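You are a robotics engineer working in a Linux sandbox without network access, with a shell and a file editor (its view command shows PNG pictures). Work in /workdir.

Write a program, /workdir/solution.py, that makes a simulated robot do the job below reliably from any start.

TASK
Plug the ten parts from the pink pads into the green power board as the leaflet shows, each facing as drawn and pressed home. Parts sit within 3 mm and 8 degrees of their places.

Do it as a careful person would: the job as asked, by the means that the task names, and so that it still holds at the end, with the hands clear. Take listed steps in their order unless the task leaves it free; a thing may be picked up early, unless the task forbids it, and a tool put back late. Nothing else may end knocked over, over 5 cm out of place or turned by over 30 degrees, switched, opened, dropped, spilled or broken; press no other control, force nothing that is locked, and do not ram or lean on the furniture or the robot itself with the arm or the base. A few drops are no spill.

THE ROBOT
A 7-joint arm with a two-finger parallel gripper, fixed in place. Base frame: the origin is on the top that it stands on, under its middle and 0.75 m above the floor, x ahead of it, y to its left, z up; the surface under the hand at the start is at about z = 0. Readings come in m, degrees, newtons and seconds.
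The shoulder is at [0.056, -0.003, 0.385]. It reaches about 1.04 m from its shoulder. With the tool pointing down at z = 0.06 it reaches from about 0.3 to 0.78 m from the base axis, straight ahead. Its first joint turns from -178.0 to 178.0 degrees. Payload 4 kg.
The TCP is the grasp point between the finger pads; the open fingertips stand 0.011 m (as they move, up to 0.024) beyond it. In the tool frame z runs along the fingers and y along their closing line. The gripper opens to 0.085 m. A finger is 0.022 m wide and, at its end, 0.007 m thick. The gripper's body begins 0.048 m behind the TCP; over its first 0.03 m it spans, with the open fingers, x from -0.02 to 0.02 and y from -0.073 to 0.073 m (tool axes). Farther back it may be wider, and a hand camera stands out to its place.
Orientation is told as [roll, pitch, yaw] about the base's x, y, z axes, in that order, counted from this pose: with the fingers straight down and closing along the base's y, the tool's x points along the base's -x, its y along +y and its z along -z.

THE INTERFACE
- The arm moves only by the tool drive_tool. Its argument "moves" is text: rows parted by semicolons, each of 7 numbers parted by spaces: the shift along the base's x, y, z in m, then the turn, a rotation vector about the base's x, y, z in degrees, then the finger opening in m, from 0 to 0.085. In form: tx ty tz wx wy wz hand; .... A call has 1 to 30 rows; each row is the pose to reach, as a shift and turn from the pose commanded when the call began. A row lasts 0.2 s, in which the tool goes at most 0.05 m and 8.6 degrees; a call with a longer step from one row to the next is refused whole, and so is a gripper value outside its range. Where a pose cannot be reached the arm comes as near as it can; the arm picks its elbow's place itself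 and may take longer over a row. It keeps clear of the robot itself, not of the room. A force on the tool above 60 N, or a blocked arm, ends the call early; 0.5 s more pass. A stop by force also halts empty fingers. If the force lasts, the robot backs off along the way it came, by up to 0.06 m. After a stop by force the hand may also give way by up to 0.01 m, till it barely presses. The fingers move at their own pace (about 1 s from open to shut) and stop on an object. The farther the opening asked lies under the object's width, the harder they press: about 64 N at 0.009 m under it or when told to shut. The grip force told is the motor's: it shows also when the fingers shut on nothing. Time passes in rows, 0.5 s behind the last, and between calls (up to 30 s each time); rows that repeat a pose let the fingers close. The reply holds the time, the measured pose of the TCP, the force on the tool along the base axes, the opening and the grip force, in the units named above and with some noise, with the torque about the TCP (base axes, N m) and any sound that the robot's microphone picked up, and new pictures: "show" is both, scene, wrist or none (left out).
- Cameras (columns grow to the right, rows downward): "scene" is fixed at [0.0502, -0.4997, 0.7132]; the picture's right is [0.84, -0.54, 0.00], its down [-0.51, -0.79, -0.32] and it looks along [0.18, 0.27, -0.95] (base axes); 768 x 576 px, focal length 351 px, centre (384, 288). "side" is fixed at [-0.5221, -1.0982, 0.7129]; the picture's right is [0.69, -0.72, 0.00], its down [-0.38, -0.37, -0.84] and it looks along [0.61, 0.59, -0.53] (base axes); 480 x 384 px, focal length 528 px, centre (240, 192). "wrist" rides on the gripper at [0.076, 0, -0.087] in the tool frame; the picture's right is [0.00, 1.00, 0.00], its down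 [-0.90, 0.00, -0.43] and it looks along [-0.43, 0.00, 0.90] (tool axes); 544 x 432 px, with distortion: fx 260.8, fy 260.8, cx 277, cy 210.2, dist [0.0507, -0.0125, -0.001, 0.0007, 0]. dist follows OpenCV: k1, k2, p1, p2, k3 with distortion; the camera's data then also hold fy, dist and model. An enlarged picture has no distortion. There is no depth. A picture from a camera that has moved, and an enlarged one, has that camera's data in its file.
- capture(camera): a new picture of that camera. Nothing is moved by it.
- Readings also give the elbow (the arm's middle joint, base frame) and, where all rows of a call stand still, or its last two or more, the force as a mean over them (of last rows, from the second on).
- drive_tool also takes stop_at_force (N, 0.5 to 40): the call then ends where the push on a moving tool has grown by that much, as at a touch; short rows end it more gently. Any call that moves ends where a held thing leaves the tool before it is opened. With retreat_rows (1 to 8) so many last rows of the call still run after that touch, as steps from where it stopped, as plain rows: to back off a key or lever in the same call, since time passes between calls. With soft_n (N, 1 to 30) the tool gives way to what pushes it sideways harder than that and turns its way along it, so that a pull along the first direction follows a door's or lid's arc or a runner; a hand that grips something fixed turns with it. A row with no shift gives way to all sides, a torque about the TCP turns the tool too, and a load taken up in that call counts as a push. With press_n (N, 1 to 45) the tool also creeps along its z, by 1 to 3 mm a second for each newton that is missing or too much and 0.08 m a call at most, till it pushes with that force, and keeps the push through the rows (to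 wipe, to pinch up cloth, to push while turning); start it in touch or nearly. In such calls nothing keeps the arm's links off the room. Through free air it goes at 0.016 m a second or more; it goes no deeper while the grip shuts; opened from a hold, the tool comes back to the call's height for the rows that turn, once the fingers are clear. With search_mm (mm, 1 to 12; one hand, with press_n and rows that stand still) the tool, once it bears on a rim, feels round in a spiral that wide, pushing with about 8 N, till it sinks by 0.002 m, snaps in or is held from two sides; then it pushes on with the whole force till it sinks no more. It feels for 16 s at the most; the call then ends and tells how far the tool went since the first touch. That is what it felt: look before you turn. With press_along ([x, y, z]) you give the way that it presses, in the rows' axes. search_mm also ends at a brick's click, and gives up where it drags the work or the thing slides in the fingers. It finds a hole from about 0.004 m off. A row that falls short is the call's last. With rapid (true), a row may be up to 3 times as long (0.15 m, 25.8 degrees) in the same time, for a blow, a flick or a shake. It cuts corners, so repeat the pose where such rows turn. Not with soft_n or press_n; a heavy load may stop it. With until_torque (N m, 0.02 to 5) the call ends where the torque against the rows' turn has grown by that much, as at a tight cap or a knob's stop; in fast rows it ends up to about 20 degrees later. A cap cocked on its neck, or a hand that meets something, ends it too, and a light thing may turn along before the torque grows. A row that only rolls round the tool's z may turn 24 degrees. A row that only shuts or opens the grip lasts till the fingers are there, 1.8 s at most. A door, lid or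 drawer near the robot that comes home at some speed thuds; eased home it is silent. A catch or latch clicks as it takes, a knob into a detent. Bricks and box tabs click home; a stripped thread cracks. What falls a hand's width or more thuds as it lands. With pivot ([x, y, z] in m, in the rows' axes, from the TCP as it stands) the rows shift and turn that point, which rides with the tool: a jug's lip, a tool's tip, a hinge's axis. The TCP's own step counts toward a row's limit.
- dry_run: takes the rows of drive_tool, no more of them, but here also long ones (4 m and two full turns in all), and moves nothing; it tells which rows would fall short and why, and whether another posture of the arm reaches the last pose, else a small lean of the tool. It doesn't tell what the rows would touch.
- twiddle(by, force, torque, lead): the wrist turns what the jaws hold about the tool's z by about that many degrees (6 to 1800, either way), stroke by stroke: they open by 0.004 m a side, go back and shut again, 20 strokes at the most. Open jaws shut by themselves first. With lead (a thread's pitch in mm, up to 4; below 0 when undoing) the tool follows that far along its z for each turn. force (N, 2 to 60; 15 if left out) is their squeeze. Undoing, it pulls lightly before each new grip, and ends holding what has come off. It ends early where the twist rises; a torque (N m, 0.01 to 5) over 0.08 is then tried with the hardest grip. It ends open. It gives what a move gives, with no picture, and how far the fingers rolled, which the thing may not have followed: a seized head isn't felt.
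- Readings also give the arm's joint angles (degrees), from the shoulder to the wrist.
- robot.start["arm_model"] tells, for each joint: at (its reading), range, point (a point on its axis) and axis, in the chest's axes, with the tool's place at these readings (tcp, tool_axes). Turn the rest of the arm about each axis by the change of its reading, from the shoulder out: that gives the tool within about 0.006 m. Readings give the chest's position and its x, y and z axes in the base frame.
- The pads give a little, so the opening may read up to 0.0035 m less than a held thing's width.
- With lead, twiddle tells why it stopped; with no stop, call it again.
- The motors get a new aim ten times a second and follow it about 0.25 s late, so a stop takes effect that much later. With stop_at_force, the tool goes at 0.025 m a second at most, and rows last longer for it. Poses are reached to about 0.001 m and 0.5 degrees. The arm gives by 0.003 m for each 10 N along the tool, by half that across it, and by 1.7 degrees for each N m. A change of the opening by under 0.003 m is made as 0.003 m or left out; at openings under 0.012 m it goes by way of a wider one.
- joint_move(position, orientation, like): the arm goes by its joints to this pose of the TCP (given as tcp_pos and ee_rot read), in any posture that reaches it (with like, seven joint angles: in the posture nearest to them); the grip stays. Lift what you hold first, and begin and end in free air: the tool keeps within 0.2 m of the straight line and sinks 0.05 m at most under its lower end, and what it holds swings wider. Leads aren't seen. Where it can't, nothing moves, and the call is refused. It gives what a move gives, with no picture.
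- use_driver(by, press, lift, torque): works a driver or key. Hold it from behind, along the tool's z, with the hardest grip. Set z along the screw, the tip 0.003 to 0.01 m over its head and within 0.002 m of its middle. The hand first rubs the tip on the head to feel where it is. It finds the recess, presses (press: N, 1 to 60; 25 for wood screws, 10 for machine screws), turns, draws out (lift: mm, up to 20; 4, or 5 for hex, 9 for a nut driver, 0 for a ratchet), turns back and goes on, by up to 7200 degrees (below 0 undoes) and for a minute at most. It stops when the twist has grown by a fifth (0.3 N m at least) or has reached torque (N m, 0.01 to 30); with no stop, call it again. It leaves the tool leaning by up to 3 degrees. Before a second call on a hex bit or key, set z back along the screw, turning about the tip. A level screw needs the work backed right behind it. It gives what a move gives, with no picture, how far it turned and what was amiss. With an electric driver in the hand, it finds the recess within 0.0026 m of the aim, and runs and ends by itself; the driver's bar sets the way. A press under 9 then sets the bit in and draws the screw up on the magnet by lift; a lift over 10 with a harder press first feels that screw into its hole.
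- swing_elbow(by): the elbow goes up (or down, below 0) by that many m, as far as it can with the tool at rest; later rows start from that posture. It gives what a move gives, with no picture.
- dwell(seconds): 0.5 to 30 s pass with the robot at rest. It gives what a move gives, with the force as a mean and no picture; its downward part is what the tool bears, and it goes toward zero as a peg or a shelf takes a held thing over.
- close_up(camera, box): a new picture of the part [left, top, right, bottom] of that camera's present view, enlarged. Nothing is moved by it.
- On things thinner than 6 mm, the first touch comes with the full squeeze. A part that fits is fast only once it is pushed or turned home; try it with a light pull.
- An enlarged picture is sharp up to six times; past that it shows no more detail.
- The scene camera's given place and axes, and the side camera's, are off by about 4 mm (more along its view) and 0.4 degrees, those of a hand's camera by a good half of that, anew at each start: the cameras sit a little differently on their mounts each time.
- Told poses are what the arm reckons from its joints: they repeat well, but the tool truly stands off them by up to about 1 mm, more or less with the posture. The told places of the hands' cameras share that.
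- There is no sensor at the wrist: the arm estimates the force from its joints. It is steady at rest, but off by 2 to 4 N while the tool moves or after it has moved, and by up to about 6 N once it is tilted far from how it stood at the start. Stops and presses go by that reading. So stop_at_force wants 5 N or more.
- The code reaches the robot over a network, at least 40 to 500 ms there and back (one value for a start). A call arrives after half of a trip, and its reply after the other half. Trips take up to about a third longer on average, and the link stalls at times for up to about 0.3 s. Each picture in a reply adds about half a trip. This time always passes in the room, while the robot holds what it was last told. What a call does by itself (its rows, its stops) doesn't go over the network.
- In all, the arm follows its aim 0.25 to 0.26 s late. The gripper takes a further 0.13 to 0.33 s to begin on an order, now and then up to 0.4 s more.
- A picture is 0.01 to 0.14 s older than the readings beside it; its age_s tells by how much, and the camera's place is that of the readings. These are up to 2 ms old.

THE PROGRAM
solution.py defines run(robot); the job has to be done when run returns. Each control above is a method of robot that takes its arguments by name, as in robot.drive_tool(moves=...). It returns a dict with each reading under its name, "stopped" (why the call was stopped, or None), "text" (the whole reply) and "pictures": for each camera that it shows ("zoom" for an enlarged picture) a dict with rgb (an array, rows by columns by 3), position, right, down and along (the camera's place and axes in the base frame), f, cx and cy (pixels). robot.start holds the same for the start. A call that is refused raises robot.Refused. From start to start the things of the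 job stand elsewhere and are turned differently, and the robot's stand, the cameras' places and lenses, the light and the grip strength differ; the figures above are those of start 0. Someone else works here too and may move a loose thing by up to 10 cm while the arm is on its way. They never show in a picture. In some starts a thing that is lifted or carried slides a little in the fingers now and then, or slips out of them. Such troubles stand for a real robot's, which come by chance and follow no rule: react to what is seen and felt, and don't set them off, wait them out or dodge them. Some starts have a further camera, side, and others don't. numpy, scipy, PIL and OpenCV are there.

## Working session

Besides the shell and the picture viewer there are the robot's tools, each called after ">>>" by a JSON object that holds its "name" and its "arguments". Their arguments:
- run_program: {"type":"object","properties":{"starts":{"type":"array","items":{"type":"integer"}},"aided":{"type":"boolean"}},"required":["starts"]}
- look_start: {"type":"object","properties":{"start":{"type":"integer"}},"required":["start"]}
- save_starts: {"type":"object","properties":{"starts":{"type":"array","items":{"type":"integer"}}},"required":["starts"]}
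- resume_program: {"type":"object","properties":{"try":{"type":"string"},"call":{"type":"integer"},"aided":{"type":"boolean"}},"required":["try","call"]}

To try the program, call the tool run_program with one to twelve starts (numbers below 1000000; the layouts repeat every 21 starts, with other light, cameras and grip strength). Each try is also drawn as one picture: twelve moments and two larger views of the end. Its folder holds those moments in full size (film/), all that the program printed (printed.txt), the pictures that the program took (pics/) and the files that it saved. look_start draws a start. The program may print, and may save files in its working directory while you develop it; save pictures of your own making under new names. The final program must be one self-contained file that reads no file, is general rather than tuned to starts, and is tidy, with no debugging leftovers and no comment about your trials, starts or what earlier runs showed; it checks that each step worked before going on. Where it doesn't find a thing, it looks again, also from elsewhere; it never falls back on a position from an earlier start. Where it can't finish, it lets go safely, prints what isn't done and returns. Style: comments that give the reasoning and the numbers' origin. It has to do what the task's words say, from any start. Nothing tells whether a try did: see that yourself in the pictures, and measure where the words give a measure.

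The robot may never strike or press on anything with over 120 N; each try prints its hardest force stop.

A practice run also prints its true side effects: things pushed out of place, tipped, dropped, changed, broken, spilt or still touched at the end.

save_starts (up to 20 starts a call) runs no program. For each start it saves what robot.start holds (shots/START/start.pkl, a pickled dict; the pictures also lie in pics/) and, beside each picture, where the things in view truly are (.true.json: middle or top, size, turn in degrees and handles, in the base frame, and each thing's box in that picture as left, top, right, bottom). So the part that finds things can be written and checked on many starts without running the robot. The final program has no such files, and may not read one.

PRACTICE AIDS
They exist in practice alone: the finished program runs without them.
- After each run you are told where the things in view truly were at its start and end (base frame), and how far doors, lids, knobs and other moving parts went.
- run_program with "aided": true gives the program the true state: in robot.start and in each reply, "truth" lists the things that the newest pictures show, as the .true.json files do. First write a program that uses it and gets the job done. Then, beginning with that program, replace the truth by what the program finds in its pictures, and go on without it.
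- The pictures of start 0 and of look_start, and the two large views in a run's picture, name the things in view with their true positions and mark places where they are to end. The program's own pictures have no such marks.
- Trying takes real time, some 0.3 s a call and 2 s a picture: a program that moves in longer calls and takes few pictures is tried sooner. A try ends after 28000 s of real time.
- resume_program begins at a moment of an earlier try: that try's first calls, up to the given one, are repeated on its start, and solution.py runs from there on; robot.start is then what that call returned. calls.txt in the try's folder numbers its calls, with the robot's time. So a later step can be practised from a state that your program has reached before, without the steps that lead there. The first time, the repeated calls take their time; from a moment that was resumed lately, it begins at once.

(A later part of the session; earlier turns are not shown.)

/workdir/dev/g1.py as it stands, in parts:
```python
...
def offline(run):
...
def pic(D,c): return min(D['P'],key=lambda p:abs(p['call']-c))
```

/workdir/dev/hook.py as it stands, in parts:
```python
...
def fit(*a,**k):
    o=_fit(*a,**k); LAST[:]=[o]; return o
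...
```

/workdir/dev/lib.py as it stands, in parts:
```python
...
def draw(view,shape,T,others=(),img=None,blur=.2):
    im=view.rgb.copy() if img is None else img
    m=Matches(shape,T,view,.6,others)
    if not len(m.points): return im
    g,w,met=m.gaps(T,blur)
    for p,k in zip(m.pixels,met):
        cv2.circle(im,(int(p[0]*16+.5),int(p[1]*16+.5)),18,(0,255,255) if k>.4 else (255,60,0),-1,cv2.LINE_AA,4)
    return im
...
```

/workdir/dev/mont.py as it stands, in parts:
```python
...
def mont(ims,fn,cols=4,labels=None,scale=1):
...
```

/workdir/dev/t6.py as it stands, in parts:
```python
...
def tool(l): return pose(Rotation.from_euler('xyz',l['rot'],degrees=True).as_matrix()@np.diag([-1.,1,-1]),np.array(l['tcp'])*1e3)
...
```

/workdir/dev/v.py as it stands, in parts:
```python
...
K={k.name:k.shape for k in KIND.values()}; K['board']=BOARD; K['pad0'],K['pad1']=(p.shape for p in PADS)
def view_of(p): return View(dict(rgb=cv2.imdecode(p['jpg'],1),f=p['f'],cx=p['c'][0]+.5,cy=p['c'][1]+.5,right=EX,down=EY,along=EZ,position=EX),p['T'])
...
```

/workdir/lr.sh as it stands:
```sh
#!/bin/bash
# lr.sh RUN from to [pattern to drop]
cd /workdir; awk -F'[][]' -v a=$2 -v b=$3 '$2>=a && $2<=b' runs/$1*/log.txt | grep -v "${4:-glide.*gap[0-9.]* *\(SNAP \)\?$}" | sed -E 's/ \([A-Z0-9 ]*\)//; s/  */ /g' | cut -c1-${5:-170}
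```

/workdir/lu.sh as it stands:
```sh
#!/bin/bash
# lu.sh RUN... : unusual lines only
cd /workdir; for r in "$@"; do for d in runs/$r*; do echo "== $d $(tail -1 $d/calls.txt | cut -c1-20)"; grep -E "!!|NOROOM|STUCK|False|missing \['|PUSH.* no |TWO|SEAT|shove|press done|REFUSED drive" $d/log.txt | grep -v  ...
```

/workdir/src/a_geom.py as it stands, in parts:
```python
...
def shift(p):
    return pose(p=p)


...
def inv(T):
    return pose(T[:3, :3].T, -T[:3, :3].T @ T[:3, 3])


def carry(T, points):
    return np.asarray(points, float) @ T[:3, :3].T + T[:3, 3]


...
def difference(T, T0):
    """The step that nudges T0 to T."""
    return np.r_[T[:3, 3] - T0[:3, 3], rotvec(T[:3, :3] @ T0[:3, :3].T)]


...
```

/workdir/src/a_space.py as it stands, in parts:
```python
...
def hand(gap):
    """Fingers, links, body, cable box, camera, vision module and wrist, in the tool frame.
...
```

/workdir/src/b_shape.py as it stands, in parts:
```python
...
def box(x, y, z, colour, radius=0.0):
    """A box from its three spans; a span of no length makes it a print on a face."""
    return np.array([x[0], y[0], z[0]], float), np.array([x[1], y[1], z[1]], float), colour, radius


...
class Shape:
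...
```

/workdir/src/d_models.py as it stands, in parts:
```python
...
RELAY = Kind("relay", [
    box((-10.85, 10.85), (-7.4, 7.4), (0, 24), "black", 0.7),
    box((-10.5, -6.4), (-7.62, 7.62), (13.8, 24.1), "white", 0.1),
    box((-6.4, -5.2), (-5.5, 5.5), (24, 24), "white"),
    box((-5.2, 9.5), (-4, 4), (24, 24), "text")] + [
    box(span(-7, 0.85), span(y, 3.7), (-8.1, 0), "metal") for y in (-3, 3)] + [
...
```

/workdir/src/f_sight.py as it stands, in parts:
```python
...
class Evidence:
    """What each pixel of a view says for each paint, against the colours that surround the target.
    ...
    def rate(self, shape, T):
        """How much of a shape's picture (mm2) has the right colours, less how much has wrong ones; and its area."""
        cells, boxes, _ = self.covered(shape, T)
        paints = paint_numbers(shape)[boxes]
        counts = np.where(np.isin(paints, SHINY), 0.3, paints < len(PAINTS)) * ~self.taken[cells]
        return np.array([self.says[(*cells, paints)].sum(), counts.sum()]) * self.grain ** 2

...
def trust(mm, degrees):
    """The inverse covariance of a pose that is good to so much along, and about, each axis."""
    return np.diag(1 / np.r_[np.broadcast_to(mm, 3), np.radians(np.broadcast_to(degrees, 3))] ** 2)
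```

```bash
cd /workdir && ls runs | tail -14 && ./lu.sh 051 | head -80
```

```text
050_start267
050_start268
050_start269
050_start271
051_start273
051_start274
051_start275
051_start276
051_start278
051_start279
051_start280
051_start282
051_start291
051_start293
== runs/051_start273 661 1129.2 s close_u
[454] PLAN blue fuse at [122.9,-656.1,8.3] tilt105 TWO>86 8s w19.1 bite2.4 ax0 lean 16/19 camup
[487] PLAN blue fuse at [-11.5,-588.9,7.9] tilt86 SEAT 7s w19.1 bite2.7 ax0 lean 46/40 camup
[579] PLAN terminal plug at [28.0,-625.9,12.5] tilt90 TWO>90 10s w22.0 bite6.1 ax2 lean 5/5 camup
== runs/051_start274 687 1359.7 s close_u
[36] spot missing ['blue fuse']
[180] PLAN driver at [213.4,-186.4,14.4] tilt101 TWO>101 32s w11.0 bite6.0 ax0 lean 9/9 camup
[305] PLAN relay at [576.0,-376.9,10.5] tilt90 TWO>90 53s w32.0 bite6.1 ax2 lean 12/4 camup
[507] PLAN blue fuse at [412.6,-367.5,1.9] tilt86 TWO>86 10s w19.1 bite3.3 ax0 lean 1/1 camdn
[533] PLAN blue fuse at [508.1,-410.0,7.9] tilt86 SEAT 10s w19.1 bite2.7 ax0 lean 46/40 camup
[615] PLAN terminal plug at [468.9,-528.6,9.8] tilt90 TWO>90 19s w22.0 bite5.7 ax2 lean 8/10 camup
== runs/051_start275 978 1436.4 s close_u
[319] PLAN relay at [37.4,-572.5,14.3] tilt102 TWO>90 43s w32.0 bite6.1 ax2 lean 14/4 camdn
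[429] PUSH red fuse (0.2,-0.1)6.8@2 5.9@6 5.8@11 5.8@14 5.8@18 5.8@24 [1/5.7] 5.7@28 [1/5.7] 6.1@1 no 28
[449] PUSH red fuse (0.5,-0.2)6.6@3 5.7@7 5.7@11 5.7@15 5.6@19 5.6@25 [1/5.6] 5.5@29 [1/5.5] 5.3@33 [1/5.3] 3.
[479] PUSH red fuse (0.1,-1.0)6.1@-0 3.2@-0 1.1@0 -0.2@3 -0.3@7 -0.3@13 -0.4@17 -0.5@23 [1/-0.5] -0.5@27 [1/-0
[482] STUCK
[496] PLAN red fuse at [72.4,-507.7,24.4] tilt87 TWO>86 14s w19.1 bite3.6 ax0 lean 2/1 camdn
[526] PLAN red fuse at [-1.2,-598.9,7.9] tilt86 SEAT 11s w19.1 bite2.8 ax0 lean 61/25 camdn
[614] PLAN blue fuse at [108.5,-576.3,7.9] tilt86 TWO>86 12s w19.1 bite3.6 ax0 lean 1/1 camdn
[635] PLAN blue fuse at [112.4,-647.8,7.9] tilt86 SEAT 9s w19.1 bite2.7 ax0 lean 46/40 camup
[761] PUSH terminal plug 7.4@10 7.4@1 no 10
[783] PUSH terminal plug 7.3@11 7.4@2 no 11
[799] PUSH terminal plug 7.1@11 7.5@0 no 11
[821] PUSH terminal plug 6.7@12 7.3@-0 no 12
[838] PUSH terminal plug 8.5@14 8.6@-0 no 14
[850] PUSH terminal plug 7.7@13 8.0@1 no 13
[862] PUSH terminal plug 8.1@12 8.1@1 no 12
[865] !! insert Mishap the pins of the terminal plug do not find their holes
[939] PUSH terminal plug 6.4@20 6.5@2 no 20
== runs/051_start276 1123 1990.3 s close_
[58] !! glide Slipped the part slipped out of the fingers
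[58] !! draw_out Slipped the part slipped out of the fingers
[58] !! pick Slipped the part slipped out of the fingers
[177] PUSH display  5.4@17 5.8@2 no 17
[187] PUSH display  5.6@13 6.4@2 no 13
[403] PLAN relay at [33.4,-570.1,13.5] tilt90 TWO>90 18s w21.7 bite9.3 ax0 lean 1/1 camdn
[475] PUSH relay (-0.4,0.3)7.3@-0 5.1@0 3.4@2 3.4@8 3.4@12 3.4@18 3.4@22 [0/3.4] 3.4@27 [0/3.4] 3.2@33 [1/3.2]
[503] PUSH relay (0.2,0.1)7.6@-0 5.3@-0 3.1@-0 0.5@-1 0.4@4 0.5@10 0.5@14 0.5@20 [0/0.5] 0.4@24 [1/0.4] 0.6@28
[534] PUSH relay (0.1,0.5)6.9@1 4.8@0 3.0@0 0.0@2 -0.5@6 -0.5@10 -0.5@14 -0.5@20 [0/-0.5] -0.4@25 [1/-0.4] -0.
[562] PUSH relay (-0.2,-0.6)7.4@1 5.1@2 3.1@2 0.3@1 -0.2@5 -0.2@10 -0.2@14 -0.2@20 [0/-0.2] -0.3@24 [1/-0.3] -
[590] PUSH relay (-0.8,0.3)7.4@2 5.4@2 2.6@1 1.6@5 1.5@9 1.6@16 1.6@20 1.5@25 [1/1.2] 1.3@30 [1/1.3] 1.2@35 [1
[618] PUSH relay (0.8,0.0)7.1@1 5.1@0 2.5@1 1.0@3 1.0@8 1.1@13 1.0@19 1.0@23 [1/1.0] 1.0@28 [1/1.0] 0.9@34 [1/
[651] PUSH relay (0.1,2.1)7.0@1 4.9@2 2.6@2 0.3@3 0.3@7 0.3@13 0.3@18 0.2@22 [0/0.2] 0.2@28 [1/0.2] 0.3@33 [1/
[684] PUSH relay (-0.2,-1.5)7.5@1 5.3@1 2.4@1 0.3@1 0.3@6 0.4@12 0.3@17 0.3@21 [0/0.3] 0.2@27 [1/0.2] 0.1@31 [
[687] !! insert Mishap the pins of the relay do not find their holes
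[733] PLAN relay at [59.8,-647.0,13.5] tilt90 TWO>90 16s w32.0 bite6.1 ax2 lean 4/4 camdn
[795] PUSH relay  9.2@13 9.2@0 no 13
[805] PUSH relay  9.4@13 9.5@1 no 13
[816] PUSH relay  9.2@13 9.2@1 no 13
[827] PUSH relay  9.1@14 9.2@1 no 14
[849] PUSH relay  9.5@14 9.6@1 no 14
[863] PUSH relay  8.0@11 8.4@2 no 11
[945] PLAN blue fuse at [126.7,-682.5,6.7] tilt103 TWO>86 10s w19.1 bite2.5 ax0 lean 12/19 camup
[970] PLAN blue fuse at [-12.9,-598.4,7.9] tilt86 SEAT 7s w19.1 bite2.7 ax0 lean 46/40 camup
== runs/051_start278 757 1240.0 s close_u
[251] inspect radio False -0.57/0.27 [39.3,-338.2,40.4]
[368] PLAN relay at [5.0,-665.4,13.5] tilt90 TWO>90 20s w32.0 bite6.2 ax2 lean 4/4 camdn
[491] PLAN NOROOM blue fuse [61.6,-698.8,7.9] 1s
[504] shove done
[511] PLAN blue fuse at [62.1,-675.5,7.9] tilt86 TWO>86 10s w19.1 bite3.0 ax0 lean 16/16 camdn
[542] PLAN blue fuse at [109.2,-625.7,7.9] tilt86 SEAT 8s w19.1 bite2.8 ax0 lean 61/25 camdn
[631] PUSH blue fuse (0.2,-0.2)7.1@2 6.2@5 5.8@9 5.5@13 5.4@18 5.4@22 [1/5.4] 5.0@26 [1/5.0] 4.8@32 [1/4.7] 4.
[634] STUCK
[661] PUSH blue fuse -0.9@49 -0.3@2 no 49
[663] press done
[675] PLAN terminal plug at [6.1,-563.3,12.5] tilt90 TWO>90 11s w22.0 bite6.6 ax2 lean 0/0 camdn
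== runs/051_start279 1095 2138.7 s close_
[57] !! travel Slipped the part slipped out of the fingers
[57] !! put_down Slipped the part slipped out of the fingers
[88] PLAN controller at [79.9,-518.3,31.2] tilt149 TWO>90 28s w45.7 bite4.6 ax0 lean 39/20 camup
[257] !! glide Slipped the part slipped out of the fingers
[257] !! travel Slipped the part slipped out of the fingers
[257] !! insert Slipped the part slipped out of the fingers
[289] PLAN NOROOM driver [24.1,-191.8,14.4] 3s
[299] shove done
[305] PLAN NOROOM driver [2.9,-199.4,14.4] 2s
[318] shove done
[326] PLAN driver at [39.0,-213.3,14.4] tilt101 TWO>101 30s w20.4 bite10.3 ax0 lean 9/9 camup
[384] !! watch_part Slipped the driver is no longer in the fingers
```

```bash
cd /workdir && cat dev/g1.py dev/h4.py dev/v.py dev/sub.py; ls dev
```

```text
exec(open('/workdir/dev/v.py').read().split("if __name__")[0])
def offline(run):
    d=glob.glob('/workdir/runs/%s*'%run)[0]; s=int(d.split('start')[1]); D=pickle.load(open(d+'/log.pkl','rb'))
    class R: pass
    rr=R(); rr.start=pickle.load(open(f'/workdir/shots/{s%21}/start.pkl','rb')); arm=Arm(rr); arm.camera=D['cam']; b=Bench(arm)
    b.board=D['board']; b.pads=[(PADS[i],T) for i,T in D['pads']]; b.stand=D['stand']; b.row=D['row']; b.balance=D['bal']; b.clutter=placed(b.row,CLUTTER); b.calibrated=True
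    for p,(T,h) in zip(b.parts,D['parts']): p.T,p.home=T,h
    if int(d.split('/')[-1][:3])<45: x,y=b.parts[7:9]; x.T,x.home,y.T,y.home=y.T,y.home,x.T,x.home
    if len(b.stand)==1 and b.pads:
        V=[view_of(p) for p in D['P'][:4]]; grid=level_grid(b.row[:3,3],800,4,3); b.find_stand(V,grid); D['stand']=b.stand; pickle.dump(D,open(d+'/log.pkl','wb'))
    return b,D
def pic(D,c): return min(D['P'],key=lambda p:abs(p['call']-c))
# scan held pictures for slides: which way do they go?
exec(open('/workdir/dev/g1.py').read())
def fingers(p): return [(Shape([box(*s,'black') for s in finger_spans(p['gap'])],pitch=10),p['tool'])]
for d in sorted(glob.glob('/workdir/runs/04[3-9]*')+glob.glob('/workdir/runs/05*')):
    try: D=pickle.load(open(d+'/log.pkl','rb'))
    except Exception: continue
    H=[p for p in D['P'] if p['tag']=='held' and 'G' in p]; prev=None
    for p in H:
        n,T=p['items'][0]; sh=K[n]; tool=p['tool']; new=prev is None or not np.allclose(prev['G'],p['G']); 
        second=prev is not None and not new and prev.get('new'); p['new']=new
        if new or second:
            v=view_of(p); ref=tool@inv(p['G']) if new else tool@inv(prev['tool'])@prev['items'][0][1]
            F=fingers(p); z=tool[:3,2]; g=-way_out(tool); apart=np.degrees(np.arccos(np.clip(z@g,-1,1)))
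            q0=fit(sh,ref,[v],(1,.6),(ref,trust(.3,.6)),F)[1]; out=[]
            for way in (z,g):
                best=max(((fit(sh,S,[v],(1,.6),(S,trust(.4,.6)),F)[1],mm) for mm in (1.5,3,4.5,6,8,10,12) for S in [shift(mm*way)@ref])); out.append(best)
            if max(o[0] for o in out)>q0+.1:
                used=difference(T@shift(sh.middle),ref@shift(sh.middle))[:3]
                print(d[-12:],p['call'],n,'lean %.0f'%apart,'stay %.2f  z %.2f@%.1f  g %.2f@%.1f'%(q0,*out[0],*out[1]),'used z%.1f g%.1f |%.1f|'%(used@z,used@g,np.linalg.norm(used)),flush=True)
        prev=p
# v.py run call... : show pictures (with overlay) taken at these calls; call suffix r = raw
exec(open('/workdir/dev/data.py').read())
K={k.name:k.shape for k in KIND.values()}; K['board']=BOARD; K['pad0'],K['pad1']=(p.shape for p in PADS)
def view_of(p): return View(dict(rgb=cv2.imdecode(p['jpg'],1),f=p['f'],cx=p['c'][0]+.5,cy=p['c'][1]+.5,right=EX,down=EY,along=EZ,position=EX),p['T'])
if __name__=='__main__':
    d=glob.glob('/workdir/runs/%s*'%sys.argv[1])[0]; D=pickle.load(open(d+'/log.pkl','rb')); ims=[]
    for a in sys.argv[2:]:
        c=int(a.rstrip('r')); p=min(D['P'],key=lambda p:abs(p['call']-c)); v=view_of(p); im=v.rgb.copy()
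        if not a.endswith('r'):
            for n,T in p['items']: draw(v,K[n],T,img=im)
        ims.append(im)
    mont(ims,'pics/m1.png',2 if len(ims)<5 else 3)
def sub(f,a,b,n=1):
    f='/workdir/src/'+f if '/' not in f else f
    s=open(f).read(); assert s.count(a)>=1,(f,a); assert n==0 or s.count(a)==n,(f,a,s.count(a)); open(f,'w').write(s.replace(a,b))
def between(f,a,b,new):
    f='/workdir/src/'+f if '/' not in f else f
    s=open(f).read(); i=s.index(a); j=s.index(b,i) if b else len(s); open(f,'w').write(s[:i]+new+s[j:])
a1.py
a2.py
a3.py
base.py
c1.py
c2.py
c3.py
c4.py
c5.py
calb.py
calb2.py
calb3.py
calf.py
calp.py
calq.py
cals.py
col1.py
data.py
e1.py
ex1.py
ex10.py
ex11.py
ex12.py
ex13.py
ex14.py
ex15.py
ex15h.py
ex16.py
ex17.py
ex2.py
ex3.py
ex4.py
ex5.py
ex6.py
ex7.py
ex8.py
ex9.py
exh.py
g1.py
g2.py
g3.py
h1.py
h2.py
h3.py
h4.py
hook.py
kin.py
lib.py
mont.py
p1.py
p2.py
p3.py
p4.py
p5.py
p6.py
p7.py
p8.py
p9.py
pads.pkl
par.py
parts0.py
q1.py
q10.py
q11.py
q12.py
q13.py
q2.py
q3.py
q4.py
q5.py
q6.py
q7.py
q8.py
q9.py
r1.py
r2.py
r3.py
ref.pkl
res.py
s1.py
s2.py
s3.py
s4.py
s5.py
s6.py
s7.py
s8.py
st105.pkl
sub.py
sv.py
t1.py
t10.py
t11.py
t12.py
t13.py
t14.py
t15.py
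t2.py
t3.py
t4.py
t5.py
t6.py
t7.py
t8.py
t9.py
v.py
w1.py
w2.py
w3.py
w4.py
```

```bash
cd /workdir && ./lr.sh 051_start276 425 540 | cut -c1-220; echo ....; ./lr.sh 051_start276 765 885 | cut -c1-200 | head -60
```

```text
[425] inspect relay True 0.65/0.85 [-20.2,-598.3,14.0]
[426] pad 0.72 [-0.3,-0.3,-0.4]
[426] PLAN relay at [-20.2,-598.3,13.5] tilt90 dir 1s w21.7 bite6.6 ax0 lean 45/45 camup tip [0.0,2.3,14.3]
[427] grip 27.7 -> 27.8 0N F [2.0,0.6,-0.7]
[441] grip 0.0 -> 21.8 66N F [-2.6,2.4,0.4]
[443] draw_out done
[443] pick done
[444] held [-0.3,0.2,-0.1] [0.0,-0.6,0.2] 0.80 grip 21.8 66N
[447] board [0.3,-0.2,0.4] 0.76
[448] held [1.3,0.3,7.4] [0.0,8.4,0.3] 0.73 grip 21.8 66N
[450] board [-0.3,0.4,-0.6] 0.72
[451] held [1.3,0.3,7.4] [-0.0,8.5,0.3] 0.75 grip 21.8 66N
[475] PUSH relay (-0.4,0.3)7.3@-0 5.1@0 3.4@2 3.4@8 3.4@12 3.4@18 3.4@22 [0/3.4] 3.4@27 [0/3.4] 3.2@33 [1/3.2] 3.2@37 [1/3.2] 3.2@40 [1/3.2] 2.0@43 [1/2.0] 0.4@44 [1/2.1]
[476] held [2.6,0.3,6.3] [0.3,8.3,0.3] 0.58 grip 21.8 66N
[479] board [-0.0,-0.7,0.2] 0.69
[480] held [2.6,0.3,6.3] [0.2,8.5,0.3] 0.63 grip 21.8 65N
[503] PUSH relay (0.2,0.1)7.6@-0 5.3@-0 3.1@-0 0.5@-1 0.4@4 0.5@10 0.5@14 0.5@20 [0/0.5] 0.4@24 [1/0.4] 0.6@28 [1/0.6] 0.6@35 [1/0.6] 0.5@39 [1/0.5] 0.6@43 [1/0.6] -0.2@4
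[504] held [2.7,0.4,6.3] [0.2,8.4,0.4] 0.59 grip 21.8 66N
[507] board [-0.2,-0.5,0.3] 0.68
[508] held [2.7,0.4,6.4] [0.2,8.5,0.3] 0.58 grip 21.8 65N
[534] PUSH relay (0.1,0.5)6.9@1 4.8@0 3.0@0 0.0@2 -0.5@6 -0.5@10 -0.5@14 -0.5@20 [0/-0.5] -0.4@25 [1/-0.4] -0.4@30 [0/-0.4] -0.5@36 [1/-0.5] -0.5@40 [1/-0.5] -0.5@42 [1/-
[535] held [2.7,0.4,6.3] [0.1,8.4,0.4] 0.58 grip 21.8 65N
[538] board [-0.2,-0.1,-0.4] 0.73
[539] held [2.7,0.4,6.3] [0.1,8.4,0.4] 0.59 grip 21.8 65N
....
[765] inspect relay True 0.79/0.80 [73.6,-654.2,13.0]
[766] pad 0.76 [-0.5,-0.7,-0.9]
[766] PLAN relay at [73.6,-654.2,13.5] tilt90 dir 1s w21.7 bite6.6 ax0 lean 45/45 camup tip [0.0,2.3,14.3]
[767] grip 27.7 -> 27.8 0N F [1.1,1.9,-0.3]
[773] grip 0.0 -> 21.8 66N F [0.9,3.0,1.0]
[775] draw_out done
[775] pick done
[776] held [-0.1,0.2,-0.3] [0.3,0.2,-0.1] 0.65 grip 21.8 66N
[783] board [0.1,-0.6,-0.1] 0.78
[784] held [0.9,0.1,0.4] [0.1,-0.1,-0.2] 0.54 grip 21.8 66N
[786] board [-0.0,0.0,0.1] 0.72
[787] held [-0.1,0.1,-0.3] [-0.3,-2.5,0.4] 0.50 grip 21.8 65N
[795] PUSH relay (0.4,0.0)9.3@5 9.3@9 9.2@13 9.2@0 no 13
[796] held [0.8,0.1,0.4] [0.1,-0.2,-0.1] 0.55 grip 21.8 66N
[799] board [-0.3,0.1,0.3] 0.73
[800] held [1.2,0.1,0.6] [-0.0,0.6,0.1] 0.51 grip 21.8 66N
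[805] PUSH relay (-0.0,0.3)9.5@5 9.4@10 9.4@13 9.5@1 no 13
[806] held [0.4,0.1,0.1] [-0.1,-1.4,0.1] 0.60 grip 21.8 66N
[809] board [0.2,-0.0,0.0] 0.77
[810] held [0.3,0.1,0.0] [-0.3,-1.3,0.3] 0.46 grip 21.8 66N
[816] PUSH relay (0.4,1.1)9.2@5 9.2@9 9.2@13 9.2@1 no 13
[817] held [0.3,0.1,-0.0] [-0.1,-1.8,0.1] 0.58 grip 21.8 66N
[820] board [0.1,-0.1,0.0] 0.76
[821] held [0.7,0.2,0.3] [-0.0,-0.5,-0.1] 0.54 grip 21.8 65N
[827] PUSH relay (0.2,-0.7)9.1@5 9.1@10 9.1@14 9.2@1 no 14
[828] held [0.5,0.1,0.1] [-0.2,-0.9,0.4] 0.49 grip 21.8 65N
[831] board [-0.0,-0.1,-0.2] 0.75
[832] held [0.8,0.1,0.3] [0.2,-0.3,-0.1] 0.52 grip 21.8 66N
[849] PUSH relay (-0.5,-2.0)9.7@5 9.7@8 9.5@14 9.6@1 no 14
[850] held [1.0,0.1,0.4] [0.1,-0.4,-0.2] 0.57 grip 21.8 66N
[853] board [-0.3,0.2,-0.1] 0.77
[854] held [1.6,0.1,0.8] [0.1,1.1,-0.2] 0.61 grip 21.8 65N
[863] PUSH relay (0.5,0.4)9.2@5 8.5@7 8.0@11 8.4@2 no 11
[864] held [0.8,0.2,0.3] [0.2,-0.8,-0.4] 0.57 grip 21.8 65N
[867] board [0.1,-0.2,0.2] 0.76
[868] held [0.4,0.1,0.0] [-0.3,-1.6,0.4] 0.49 grip 21.8 66N
```

```bash
cd /workdir && ./lr.sh 051_start275 400 490 | cut -c1-260; echo ....; ./lr.sh 051_start275 715 790 | cut -c1-200 | head -40
```

```text
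[404] grip 0.0 -> 18.8 48N F [-1.3,-2.8,0.8]
[409] draw_out done
[409] pick done
[410] held [-0.3,0.7,0.2] [0.4,-0.2,0.0] 0.67 grip 18.8 48N
[413] board [-0.0,0.6,-0.1] 0.64
[414] held [-0.3,0.7,0.2] [0.3,0.0,0.2] 0.75 grip 18.8 47N
[416] board [0.0,-0.2,-0.4] 0.63
[417] held [-0.3,0.7,0.2] [0.3,-0.1,0.2] 0.74 grip 18.8 48N
[429] PUSH red fuse (0.2,-0.1)6.8@2 5.9@6 5.8@11 5.8@14 5.8@18 5.8@24 [1/5.7] 5.7@28 [1/5.7] 6.1@1 no 28
[430] held [-0.2,0.7,0.2] [0.3,0.4,0.1] 0.76 grip 18.8 48N
[433] board [0.1,-0.0,0.0] 0.63
[434] held [-0.3,0.7,0.2] [0.3,-0.1,0.2] 0.74 grip 18.8 48N
[449] PUSH red fuse (0.5,-0.2)6.6@3 5.7@7 5.7@11 5.7@15 5.6@19 5.6@25 [1/5.6] 5.5@29 [1/5.5] 5.3@33 [1/5.3] 3.8@36 [9/5.2] 5.7@2 no 36
[450] held [-2.0,-0.0,-1.8] [0.1,-10.2,-0.2] 0.67 grip 18.8 48N
[453] board [0.0,-0.1,-0.0] 0.62
[454] held [-2.0,-0.0,-1.8] [0.1,-10.4,-0.2] 0.63 grip 18.8 48N
[479] PUSH red fuse (0.1,-1.0)6.1@-0 3.2@-0 1.1@0 -0.2@3 -0.3@7 -0.3@13 -0.4@17 -0.5@23 [1/-0.5] -0.5@27 [1/-0.5] -0.5@31 [1/-0.5] -0.6@35 [1/-0.6] -0.9@41 [2/-0.9] -2.3@
[480] held [-2.0,0.1,-1.8] [0.2,-9.7,-0.3] 0.72 grip 20.0 48N
[482] STUCK
[484] grip 25.1 -> 25.2 0N F [-1.0,-4.1,0.7]
[486] insert done
....
[715] shows_home blue fuse True 0.81 [0.2,0.1,-0.1,1.0,0.1,0.1]
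[720] inspect terminal plug True 0.84/0.82 [0.4,-734.8,9.2]
[721] pad 0.62 [0.3,0.4,-0.1]
[721] PLAN terminal plug at [0.4,-734.8,9.2] tilt82 dir 1s w20.8 bite6.6 ax0 lean 43/40 camup tip [0.0,3.8,6.4]
[722] grip 26.8 -> 27.6 0N F [0.0,-1.5,0.8]
[733] grip 0.0 -> 21.2 48N F [-1.7,-3.8,1.2]
[735] draw_out done
[735] pick done
[736] held [-0.1,0.5,0.3] [0.3,0.5,0.1] 0.71 grip 21.2 47N
[740] board [0.1,0.6,-0.3] 0.65
[741] held [-0.1,0.8,0.3] [0.4,-0.3,0.2] 0.78 grip 20.8 48N
[743] board [-0.1,-0.2,0.3] 0.60
[744] held [-0.2,0.8,0.2] [0.4,-0.6,0.2] 0.75 grip 20.8 47N
[761] PUSH terminal plug (-0.1,-1.0)7.8@3 7.4@6 7.4@10 7.4@1 no 10
[762] held [-0.2,0.8,0.2] [0.4,-0.6,0.3] 0.63 grip 20.8 47N
[765] board [0.1,-0.1,0.0] 0.57
[766] held [-0.2,0.8,0.2] [0.5,-0.7,0.3] 0.59 grip 20.8 48N
[783] PUSH terminal plug (-0.5,-0.4)7.7@3 7.4@7 7.3@11 7.4@2 no 11
[784] held [-0.2,0.8,0.2] [0.3,-0.8,0.4] 0.64 grip 20.8 48N
[787] board [0.4,0.1,0.1] 0.60
[788] held [-0.2,0.8,0.2] [0.4,-0.8,0.3] 0.62 grip 20.8 48N
```

```bash
cd /workdir && sed -i 's/^def fingers(p).*/def fingers(p): return [(Shape([box(*np.c_[m-h,m+h],"black") for *_,m,h in hand(p["gap"])[:6]],pitch=50),p["tool"])]/' dev/h4.py && time timeout 560 python dev/h4.py 2>&1 | tail -70
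```

```text
046_start236 106 relay lean 0 stay 0.34  z 0.77@1.5  g 0.77@1.5 used z1.9 g1.9 |1.9|
046_start238 272 red fuse lean 25 stay 0.77  z 0.79@1.5  g 0.87@4.5 used z0.1 g0.0 |0.1|
046_start244 322 red fuse lean 14 stay 0.46  z 0.88@3.0  g 0.81@4.5 used z3.3 g3.1 |3.3|
046_start244 357 red fuse lean 40 stay 0.74  z 0.57@1.5  g 0.84@4.5 used z0.0 g0.0 |0.0|
047_start249 378 relay lean 5 stay 0.29  z 0.70@3.0  g 0.69@3.0 used z3.4 g3.3 |3.4|
047_start249 422 red fuse lean 30 stay 0.75  z 0.80@1.5  g 0.88@6.0 used z0.0 g-0.0 |0.2|
047_start251 439 red fuse lean 0 stay 0.27  z 0.76@3.0  g 0.76@3.0 used z2.5 g2.5 |2.6|
047_start251 531 blue fuse lean 40 stay 0.62  z 0.68@1.5  g 0.74@4.5 used z0.0 g-0.0 |0.1|
047_start259 556 blue fuse lean 40 stay 0.66  z 0.59@1.5  g 0.80@4.5 used z0.0 g-0.0 |0.0|
047_start259 662 blue fuse lean 40 stay 0.74  z 0.64@1.5  g 0.85@4.5 used z1.2 g0.8 |1.3|
047_start259 750 blue fuse lean 40 stay 0.64  z 0.54@1.5  g 0.76@4.5 used z-0.0 g0.0 |0.2|
047_start259 854 terminal plug lean 60 stay 0.63  z 0.73@1.5  g 0.74@1.5 used z0.4 g0.0 |0.6|
048_start253 550 blue fuse lean 40 stay 0.67  z 0.59@1.5  g 0.78@3.0 used z0.0 g-0.0 |0.0|
048_start254 357 radio lean 10 stay 0.42  z 0.60@1.5  g 0.62@3.0 used z0.5 g0.3 |0.9|
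048_start254 1018 terminal plug lean 40 stay 0.43  z 0.73@1.5  g 0.56@8.0 used z3.2 g2.6 |3.2|
048_start258 337 relay lean 30 stay 0.32  z 0.75@4.5  g 0.71@3.0 used z3.6 g2.9 |3.6|
048_start258 425 red fuse lean 25 stay 0.74  z 0.75@1.5  g 0.88@6.0 used z0.5 g0.3 |0.8|
048_start258 539 blue fuse lean 0 stay 0.35  z 0.75@3.0  g 0.75@4.5 used z3.0 g3.0 |3.0|
048_start258 593 terminal plug lean 29 stay 0.65  z 0.76@1.5  g 0.47@6.0 used z1.4 g0.9 |1.6|
049_start260 564 blue fuse lean 40 stay 0.63  z 0.58@1.5  g 0.73@3.0 used z-0.0 g0.0 |0.1|
049_start261 564 blue fuse lean 40 stay 0.75  z 0.68@1.5  g 0.86@4.5 used z0.0 g-0.0 |0.0|
049_start262 467 relay lean 35 stay 0.40  z 0.72@1.5  g 0.72@1.5 used z0.6 g1.1 |1.2|
049_start264 418 red fuse lean 25 stay 0.46  z 0.82@3.0  g 0.88@6.0 used z0.5 g0.1 |1.0|
049_start264 474 blue fuse lean 40 stay 0.63  z 0.54@1.5  g 0.75@3.0 used z0.0 g-0.0 |0.3|
049_start264 527 blue fuse lean 0 stay 0.31  z 0.70@4.5  g 0.70@4.5 used z4.1 g4.1 |4.2|
050_start265 197 display lean 10 stay 0.34  z 0.69@3.0  g 0.70@3.0 used z2.9 g3.0 |3.0|
050_start265 330 radio lean 5 stay 0.49  z 0.65@1.5  g 0.66@1.5 used z1.3 g1.3 |1.4|
050_start265 785 terminal plug lean 25 stay 0.18  z 0.71@1.5  g 0.70@1.5 used z0.8 g1.1 |1.3|
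050_start266 286 driver lean 15 stay 0.39  z 0.73@1.5  g 0.71@3.0 used z0.5 g0.3 |0.9|
050_start266 634 blue fuse lean 40 stay 0.56  z 0.57@1.5  g 0.69@3.0 used z0.1 g-0.0 |0.1|
050_start267 130 display lean 5 stay 0.48  z 0.72@3.0  g 0.72@3.0 used z2.6 g2.6 |2.6|
050_start267 264 radio lean 5 stay 0.51  z 0.55@1.5  g 0.62@1.5 used z0.4 g0.3 |0.5|
050_start267 445 red fuse lean 30 stay 0.49  z 0.78@3.0  g 0.72@1.5 used z3.2 g2.6 |3.2|
050_start268 654 blue fuse lean 40 stay 0.69  z 0.59@1.5  g 0.83@6.0 used z-0.0 g0.0 |0.2|
050_start271 276 radio lean 5 stay 0.49  z 0.66@1.5  g 0.66@1.5 used z1.2 g1.2 |1.3|
050_start271 516 blue fuse lean 40 stay 0.70  z 0.62@1.5  g 0.84@4.5 used z-0.0 g0.0 |0.1|
051_start273 502 blue fuse lean 40 stay 0.72  z 0.61@1.5  g 0.82@4.5 used z0.0 g-0.0 |0.0|
051_start274 448 red fuse lean 25 stay 0.74  z 0.79@1.5  g 0.85@6.0 used z0.3 g0.1 |0.6|
051_start275 241 radio lean 15 stay 0.40  z 0.64@1.5  g 0.63@3.0 used z0.2 g-0.0 |0.8|
051_start275 288 relay lean 5 stay 0.30  z 0.74@1.5  g 0.74@1.5 used z2.1 g2.1 |2.1|
051_start276 448 relay lean 45 stay 0.48  z 0.66@4.5  g 0.39@6.0 used z6.7 g4.2 |6.7|
051_start276 784 relay lean 45 stay 0.29  z 0.60@4.5  g 0.37@8.0 used z0.7 g-0.2 |1.3|
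051_start279 104 controller lean 20 stay 0.47  z 0.71@1.5  g 0.68@3.0 used z0.7 g0.4 |1.0|
051_start291 521 blue fuse lean 40 stay 0.72  z 0.59@1.5  g 0.83@6.0 used z0.0 g-0.0 |0.2|
real	2m0.712s
user	1m58.046s
sys	0m1.090s
```

```bash
cd /workdir && cat > dev/h5.py <<'E'
exec(open('/workdir/dev/g1.py').read())
def fingers(p): return [(Shape([box(*np.c_[m-h,m+h],"black") for *_,m,h in hand(p["gap"])[:6]],pitch=50),p["tool"])]
b,D=offline('051_start276'); ims=[]
for c0,c in ((444,448),(776,784)):
    prev,p=pic(D,c0),pic(D,c); n,T=p['items'][0]; sh=K[n]; tool=p['tool']; v=view_of(p); F=fingers(p)
    ref=tool@inv(prev['tool'])@prev['items'][0][1]; z=tool[:3,2]
    ev=Evidence(v,D['bal'],carry(ref,sh.middle),RELAY.radius+5,F); best=(0,)
    for mm in np.arange(0,9,.5):
        S=shift(mm*z)@ref; S2,q=fit(sh,S,[v],(1,.6),(S,trust(.2,.4)),F); r_,a=ev.rate(sh,S2)
        print(c,mm,'%.2f %.2f'%(q,r_/(a+20)),np.round(difference(inv(tool)@S2,inv(tool)@ref)*[1,1,1,57,57,57],1))
        best=max(best,(q,mm,S2),key=lambda o:o[0])
    v0=view_of(prev); im=v0.rgb.copy(); draw(v0,sh,prev['items'][0][1],img=im); ims.append(im)
    for S in (T,best[2]):
        im=v.rgb.copy(); draw(v,sh,S,img=im); ims.append(im)
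mont(ims,'pics/m1.png',3)
E
python dev/h5.py
```

```text
448 0.0 0.48 0.46 [ 0.5 -0.1  0.3 -0.2 -0.9  0.1]
448 0.5 0.49 0.47 [ 0.3 -0.1  0.7 -0.1 -0.7  0. ]
448 1.0 0.50 0.51 [ 0.5 -0.1  1.2 -0.1 -0.2  0. ]
448 1.5 0.50 0.50 [ 0.3 -0.   1.7 -0.1  0.1  0. ]
448 2.0 0.51 0.51 [ 0.2 -0.   2.1 -0.   0.2 -0.1]
448 2.5 0.58 0.52 [ 0.1  0.   2.5 -0.  -0.7  0. ]
448 3.0 0.56 0.52 [ 0.1  0.   3.1 -0.1 -0.1  0. ]
448 3.5 0.58 0.52 [ 0.1  0.   3.6 -0.1  0.5  0.1]
448 4.0 0.59 0.53 [-0.   0.   4.  -0.   0.8  0.1]
448 4.5 0.62 0.53 [-0.2  0.1  4.5  0.1  1.1  0. ]
448 5.0 0.64 0.53 [-0.3  0.1  4.9  0.1  1.3 -0. ]
448 5.5 0.42 0.49 [-0.3  0.1  5.3  0.1 -0.2  0. ]
448 6.0 0.40 0.49 [-0.5  0.1  5.6  0.1 -0.2  0. ]
448 6.5 0.33 0.46 [-0.2  0.1  6.4  0.   0.3  0.2]
448 7.0 0.32 0.44 [-0.2  0.1  6.9  0.   0.4  0.1]
448 7.5 0.28 0.40 [ 0.1  0.1  7.5  0.1 -0.   0.1]
448 8.0 0.35 0.29 [0.6 0.1 8.4 0.1 0.  0.1]
448 8.5 0.36 0.29 [0.4 0.1 8.7 0.1 0.1 0.1]
784 0.0 0.28 0.32 [-0.2 -0.1 -0.2 -0.2  0.5 -0. ]
784 0.5 0.50 0.40 [ 0.6 -0.1  0.9 -0.3 -0.5  0.1]
784 1.0 0.54 0.40 [ 0.5 -0.1  1.3 -0.1 -0.4 -0. ]
784 1.5 0.55 0.41 [ 0.3 -0.1  1.7 -0.1 -0.3 -0. ]
784 2.0 0.54 0.41 [ 0.1 -0.1  2.  -0.1 -0.2  0. ]
784 2.5 0.53 0.41 [-0.  -0.1  2.4 -0.1 -0.1 -0. ]
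784 3.0 0.50 0.41 [-0.2 -0.1  2.8 -0.   0.  -0.1]
784 3.5 0.54 0.40 [ 0.1 -0.   3.6 -0.2  0.2  0.1]
784 4.0 0.56 0.40 [-0.1 -0.   4.  -0.2  0.4  0.1]
784 4.5 0.57 0.41 [-0.2 -0.   4.4 -0.1  0.5  0.1]
784 5.0 0.56 0.41 [-0.4 -0.   4.8 -0.1  0.7  0.2]
784 5.5 0.37 0.32 [-0.1  0.1  5.5  0.  -0.1  0.1]
784 6.0 0.37 0.33 [-0.3  0.1  5.9  0.  -0.   0.1]
784 6.5 0.38 0.35 [-0.5  0.1  6.2  0.   0.   0.1]
784 7.0 0.37 0.35 [-0.7  0.1  6.6  0.1  0.1  0. ]
784 7.5 0.25 0.24 [-0.2  0.1  7.4 -0.   0.1  0.1]
784 8.0 0.33 0.13 [ 0.5  0.1  8.4 -0.   0.   0.1]
784 8.5 0.35 0.13 [ 0.3  0.1  8.8 -0.   0.1  0.1]
```

View /workdir/pics/m1.png

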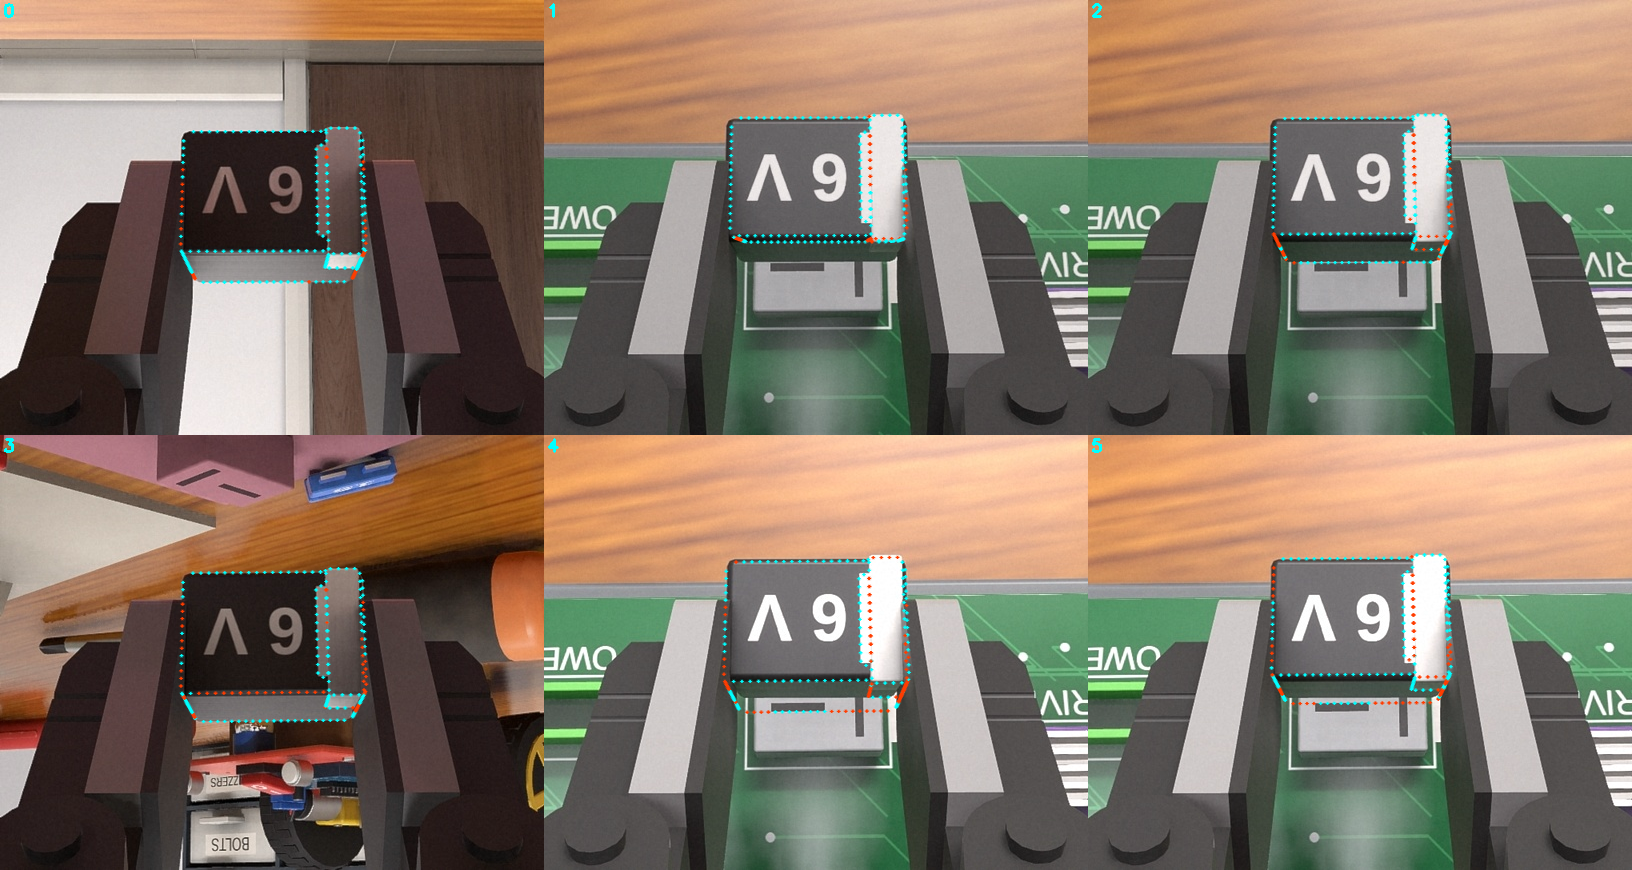

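```bash
cd /workdir && cat > dev/h6.py <<'E'
import glob,re,numpy as np
for d in sorted(glob.glob('/workdir/runs/04[4-9]*')+glob.glob('/workdir/runs/05*')):
    try: L=open(d+'/log.txt').read().splitlines()
    except Exception: continue
    prev=None; name=''; pend=None
    for l in L:
        m=re.match(r'\[(\d+)\] PLAN (\w+ ?\w*).* bite([\d.]+) ax\d lean (\S+) (\w+)',l)
        if m: name=' '.join(m.groups()[1:]); prev=np.zeros(6); pushed=False
        if 'PUSH' in l or '!!' in l or 'done' in l and 'pick' not in l and 'draw' not in l:
            if pend: print(pend,'->',(l.split()[-1] if 'PUSH' in l else l.split('] ')[1][:25]))
            pend=None; pushed=True
        m=re.match(r'\[(\d+)\]\s+held \[(.*?)\] \[(.*?)\] ([\d.]+)',l)
        if m and prev is not None:
            now=np.array([float(x) for x in (m[2]+','+m[3]).split(',')])
            if not pushed and np.linalg.norm((now-prev)[:3])>1.1:
                if pend: print(pend)
                pend='%s %s %s %s %s'%(d[-12:].replace('start',''),m[1],name,np.round(now-prev,1)[[0,2,4]].tolist(),m[4])
            prev=now
E
python dev/h6.py | cut -c1-120
```

```text
046_236 106 relay  11.0 1/0 camup [-0.1, 1.9, -0.4] 0.77 -> SNAP
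046_238 435 terminal plug 6.0 50/40 camdn [-0.6, 1.6, -1.2] 0.79 -> !! travel Slipped the par
046_244 322 red fuse 5.3 16/14 camup [0.4, 3.2, -1.3] 0.88 -> put_down done
046_244 363 red fuse 2.5 47/40 camup [-1.0, 0.7, -2.5] 0.69 -> stand done
046_244 509 blue fuse 2.4 48/40 camup [-1.4, 2.0, -0.9] 0.74 -> stand done
047_249 330 relay  6.3 50/40 camup [0.8, 1.1, 3.2] 0.60 -> SNAP
047_249 378 relay  10.8 5/5 camdn [-0.4, 3.4, 0.8] 0.70 -> SNAP
047_249 551 blue fuse 3.0 43/45 camup [1.0, 2.1, 9.2] 0.70
047_249 560 blue fuse 3.0 43/45 camup [-0.9, 1.4, -0.2] 0.67
047_249 568 blue fuse 3.0 43/45 camup [2.0, 1.4, 11.0] 0.49
047_249 575 blue fuse 3.0 43/45 camup [-3.0, 1.2, -10.1] 0.81 -> stand done
047_251 353 relay  6.8 61/30 camdn [-0.8, 1.1, -1.5] 0.70 -> SNAP
047_251 439 red fuse 9.0 0/0 camup [-0.1, 2.5, 0.5] 0.73 -> SNAP
047_259 379 relay  11.0 10/10 camdn [-0.7, 1.0, 0.1] 0.69 -> 50
047_259 559 blue fuse 2.7 47/40 camup [0.5, 1.3, 5.1] 0.68 -> stand done
047_259 662 blue fuse 2.5 47/40 camup [0.5, 1.4, 5.4] 0.82 -> stand done
047_259 761 blue fuse 2.7 47/40 camup [0.5, 1.0, 3.9] 0.62 -> stand done
048_252 274 radio  10.7 7/5 camdn [-0.0, 1.5, 2.6] 0.34 -> SNAP
048_254 1018 terminal plug 6.6 43/40 camup [-0.2, 3.2, 0.9] 0.67 -> SNAP
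048_256 66 controller  3.2 15/15 camup [-0.5, -0.3, 0.3] 0.75 -> put_down done
048_256 87 controller  6.0 0/0 camdn [-0.1, -0.1, 0.3] 0.75 -> SNAP
048_256 173 display  6.2 11/10 camup [0.0, -0.1, -3.8] 0.69 -> SNAP
048_256 262 driver  6.6 15/15 camup [-0.3, -0.1, -1.7] 0.62 -> 18
048_256 580 relay  10.8 5/5 camdn [0.0, 0.5, 1.2] 0.75 -> 51
048_256 664 relay  6.1 9/25 camdn [0.5, 2.3, -7.1] 0.58 -> put_down done
048_256 687 relay  6.6 46/45 camup [1.1, 0.8, 2.1] 0.74
048_256 694 relay  6.6 46/45 camup [-1.1, -0.8, -2.0] 0.65 -> 16
048_256 871 blue fuse 2.7 28/29 camdn [0.5, 1.0, 0.1] 0.79 -> put_down done
048_256 942 blue fuse 2.4 62/25 camdn [-0.1, -0.1, 0.0] 0.73 -> !! stand Mishap the tool 
048_256 1148 blue fuse 3.2 2/1 camup [0.7, 0.5, 0.1] 0.82 -> put_down done
048_258 337 relay  6.8 62/30 camdn [-0.5, 3.7, -0.7] 0.73 -> SNAP
048_258 539 blue fuse 9.0 1/0 camup [0.0, 3.0, 0.4] 0.73 -> SNAP
048_258 593 terminal plug 5.9 60/30 camdn [-0.8, 1.5, -0.8] 0.75 -> SNAP
049_260 323 radio  10.8 11/10 camdn [-0.2, 1.3, 0.1] 0.39 -> SNAP
049_261 353 relay  10.9 15/15 camdn [-1.1, 0.4, 0.6] 0.63 -> SNAP
049_261 642 terminal plug 5.4 45/45 camdn [-0.1, 1.1, 4.4] 0.68 -> !! insert Mishap the term
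049_262 67 controller  3.3 15/15 camup [-1.6, 1.8, -3.5] 0.84 -> put_down done
049_264 289 radio  11.0 15/10 camup [0.0, 0.0, 0.1] 0.58 -> SNAP
049_264 527 blue fuse 9.3 1/0 camup [-0.5, 4.2, 0.7] 0.70 -> 12
049_277 1107 terminal plug 6.8 60/30 camdn [-0.5, 1.6, 0.1] 0.76 -> SNAP
050_265 197 display  6.2 10/10 camup [-0.4, 2.9, 0.9] 0.71 -> SNAP
050_265 330 radio  11.0 10/5 camup [-0.1, 1.3, 0.9] 0.66 -> SNAP
050_265 785 terminal plug 6.3 17/25 camdn [0.9, 0.8, 0.6] 0.69 -> put_down done
050_267 62 controller  3.3 15/15 camup [-0.4, 2.0, -3.0] 0.81 -> put_down done
050_267 130 display  5.1 16/5 camup [-0.3, 2.6, 1.1] 0.72 -> SNAP
050_267 301 relay  11.0 10/11 camdn [-0.8, 1.5, 1.9] 0.72 -> SNAP
050_267 445 red fuse 7.8 30/30 camdn [-0.3, 3.2, 0.1] 0.78 -> SNAP
050_271 276 radio  11.0 10/5 camup [0.1, 1.2, 1.2] 0.69 -> SNAP
051_273 546 blue fuse 9.0 1/0 camup [-1.1, -0.1, 0.8] 0.64 -> SNAP
051_274 400 relay  11.0 10/10 camdn [-0.2, 1.1, 1.4] 0.67 -> SNAP
051_275 288 relay  10.5 5/5 camdn [0.1, 2.1, 0.6] 0.75 -> SNAP
051_276 448 relay  6.6 45/45 camup [1.6, 7.5, 9.0] 0.73 -> 47
051_276 784 relay  6.6 45/45 camup [1.0, 0.7, -0.3] 0.54
051_276 787 relay  6.6 45/45 camup [-1.0, -0.7, -2.4] 0.50 -> 13
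051_293 298 relay  9.6 1/1 camdn [-0.9, 0.7, -1.0] 0.59 -> put_down done
```

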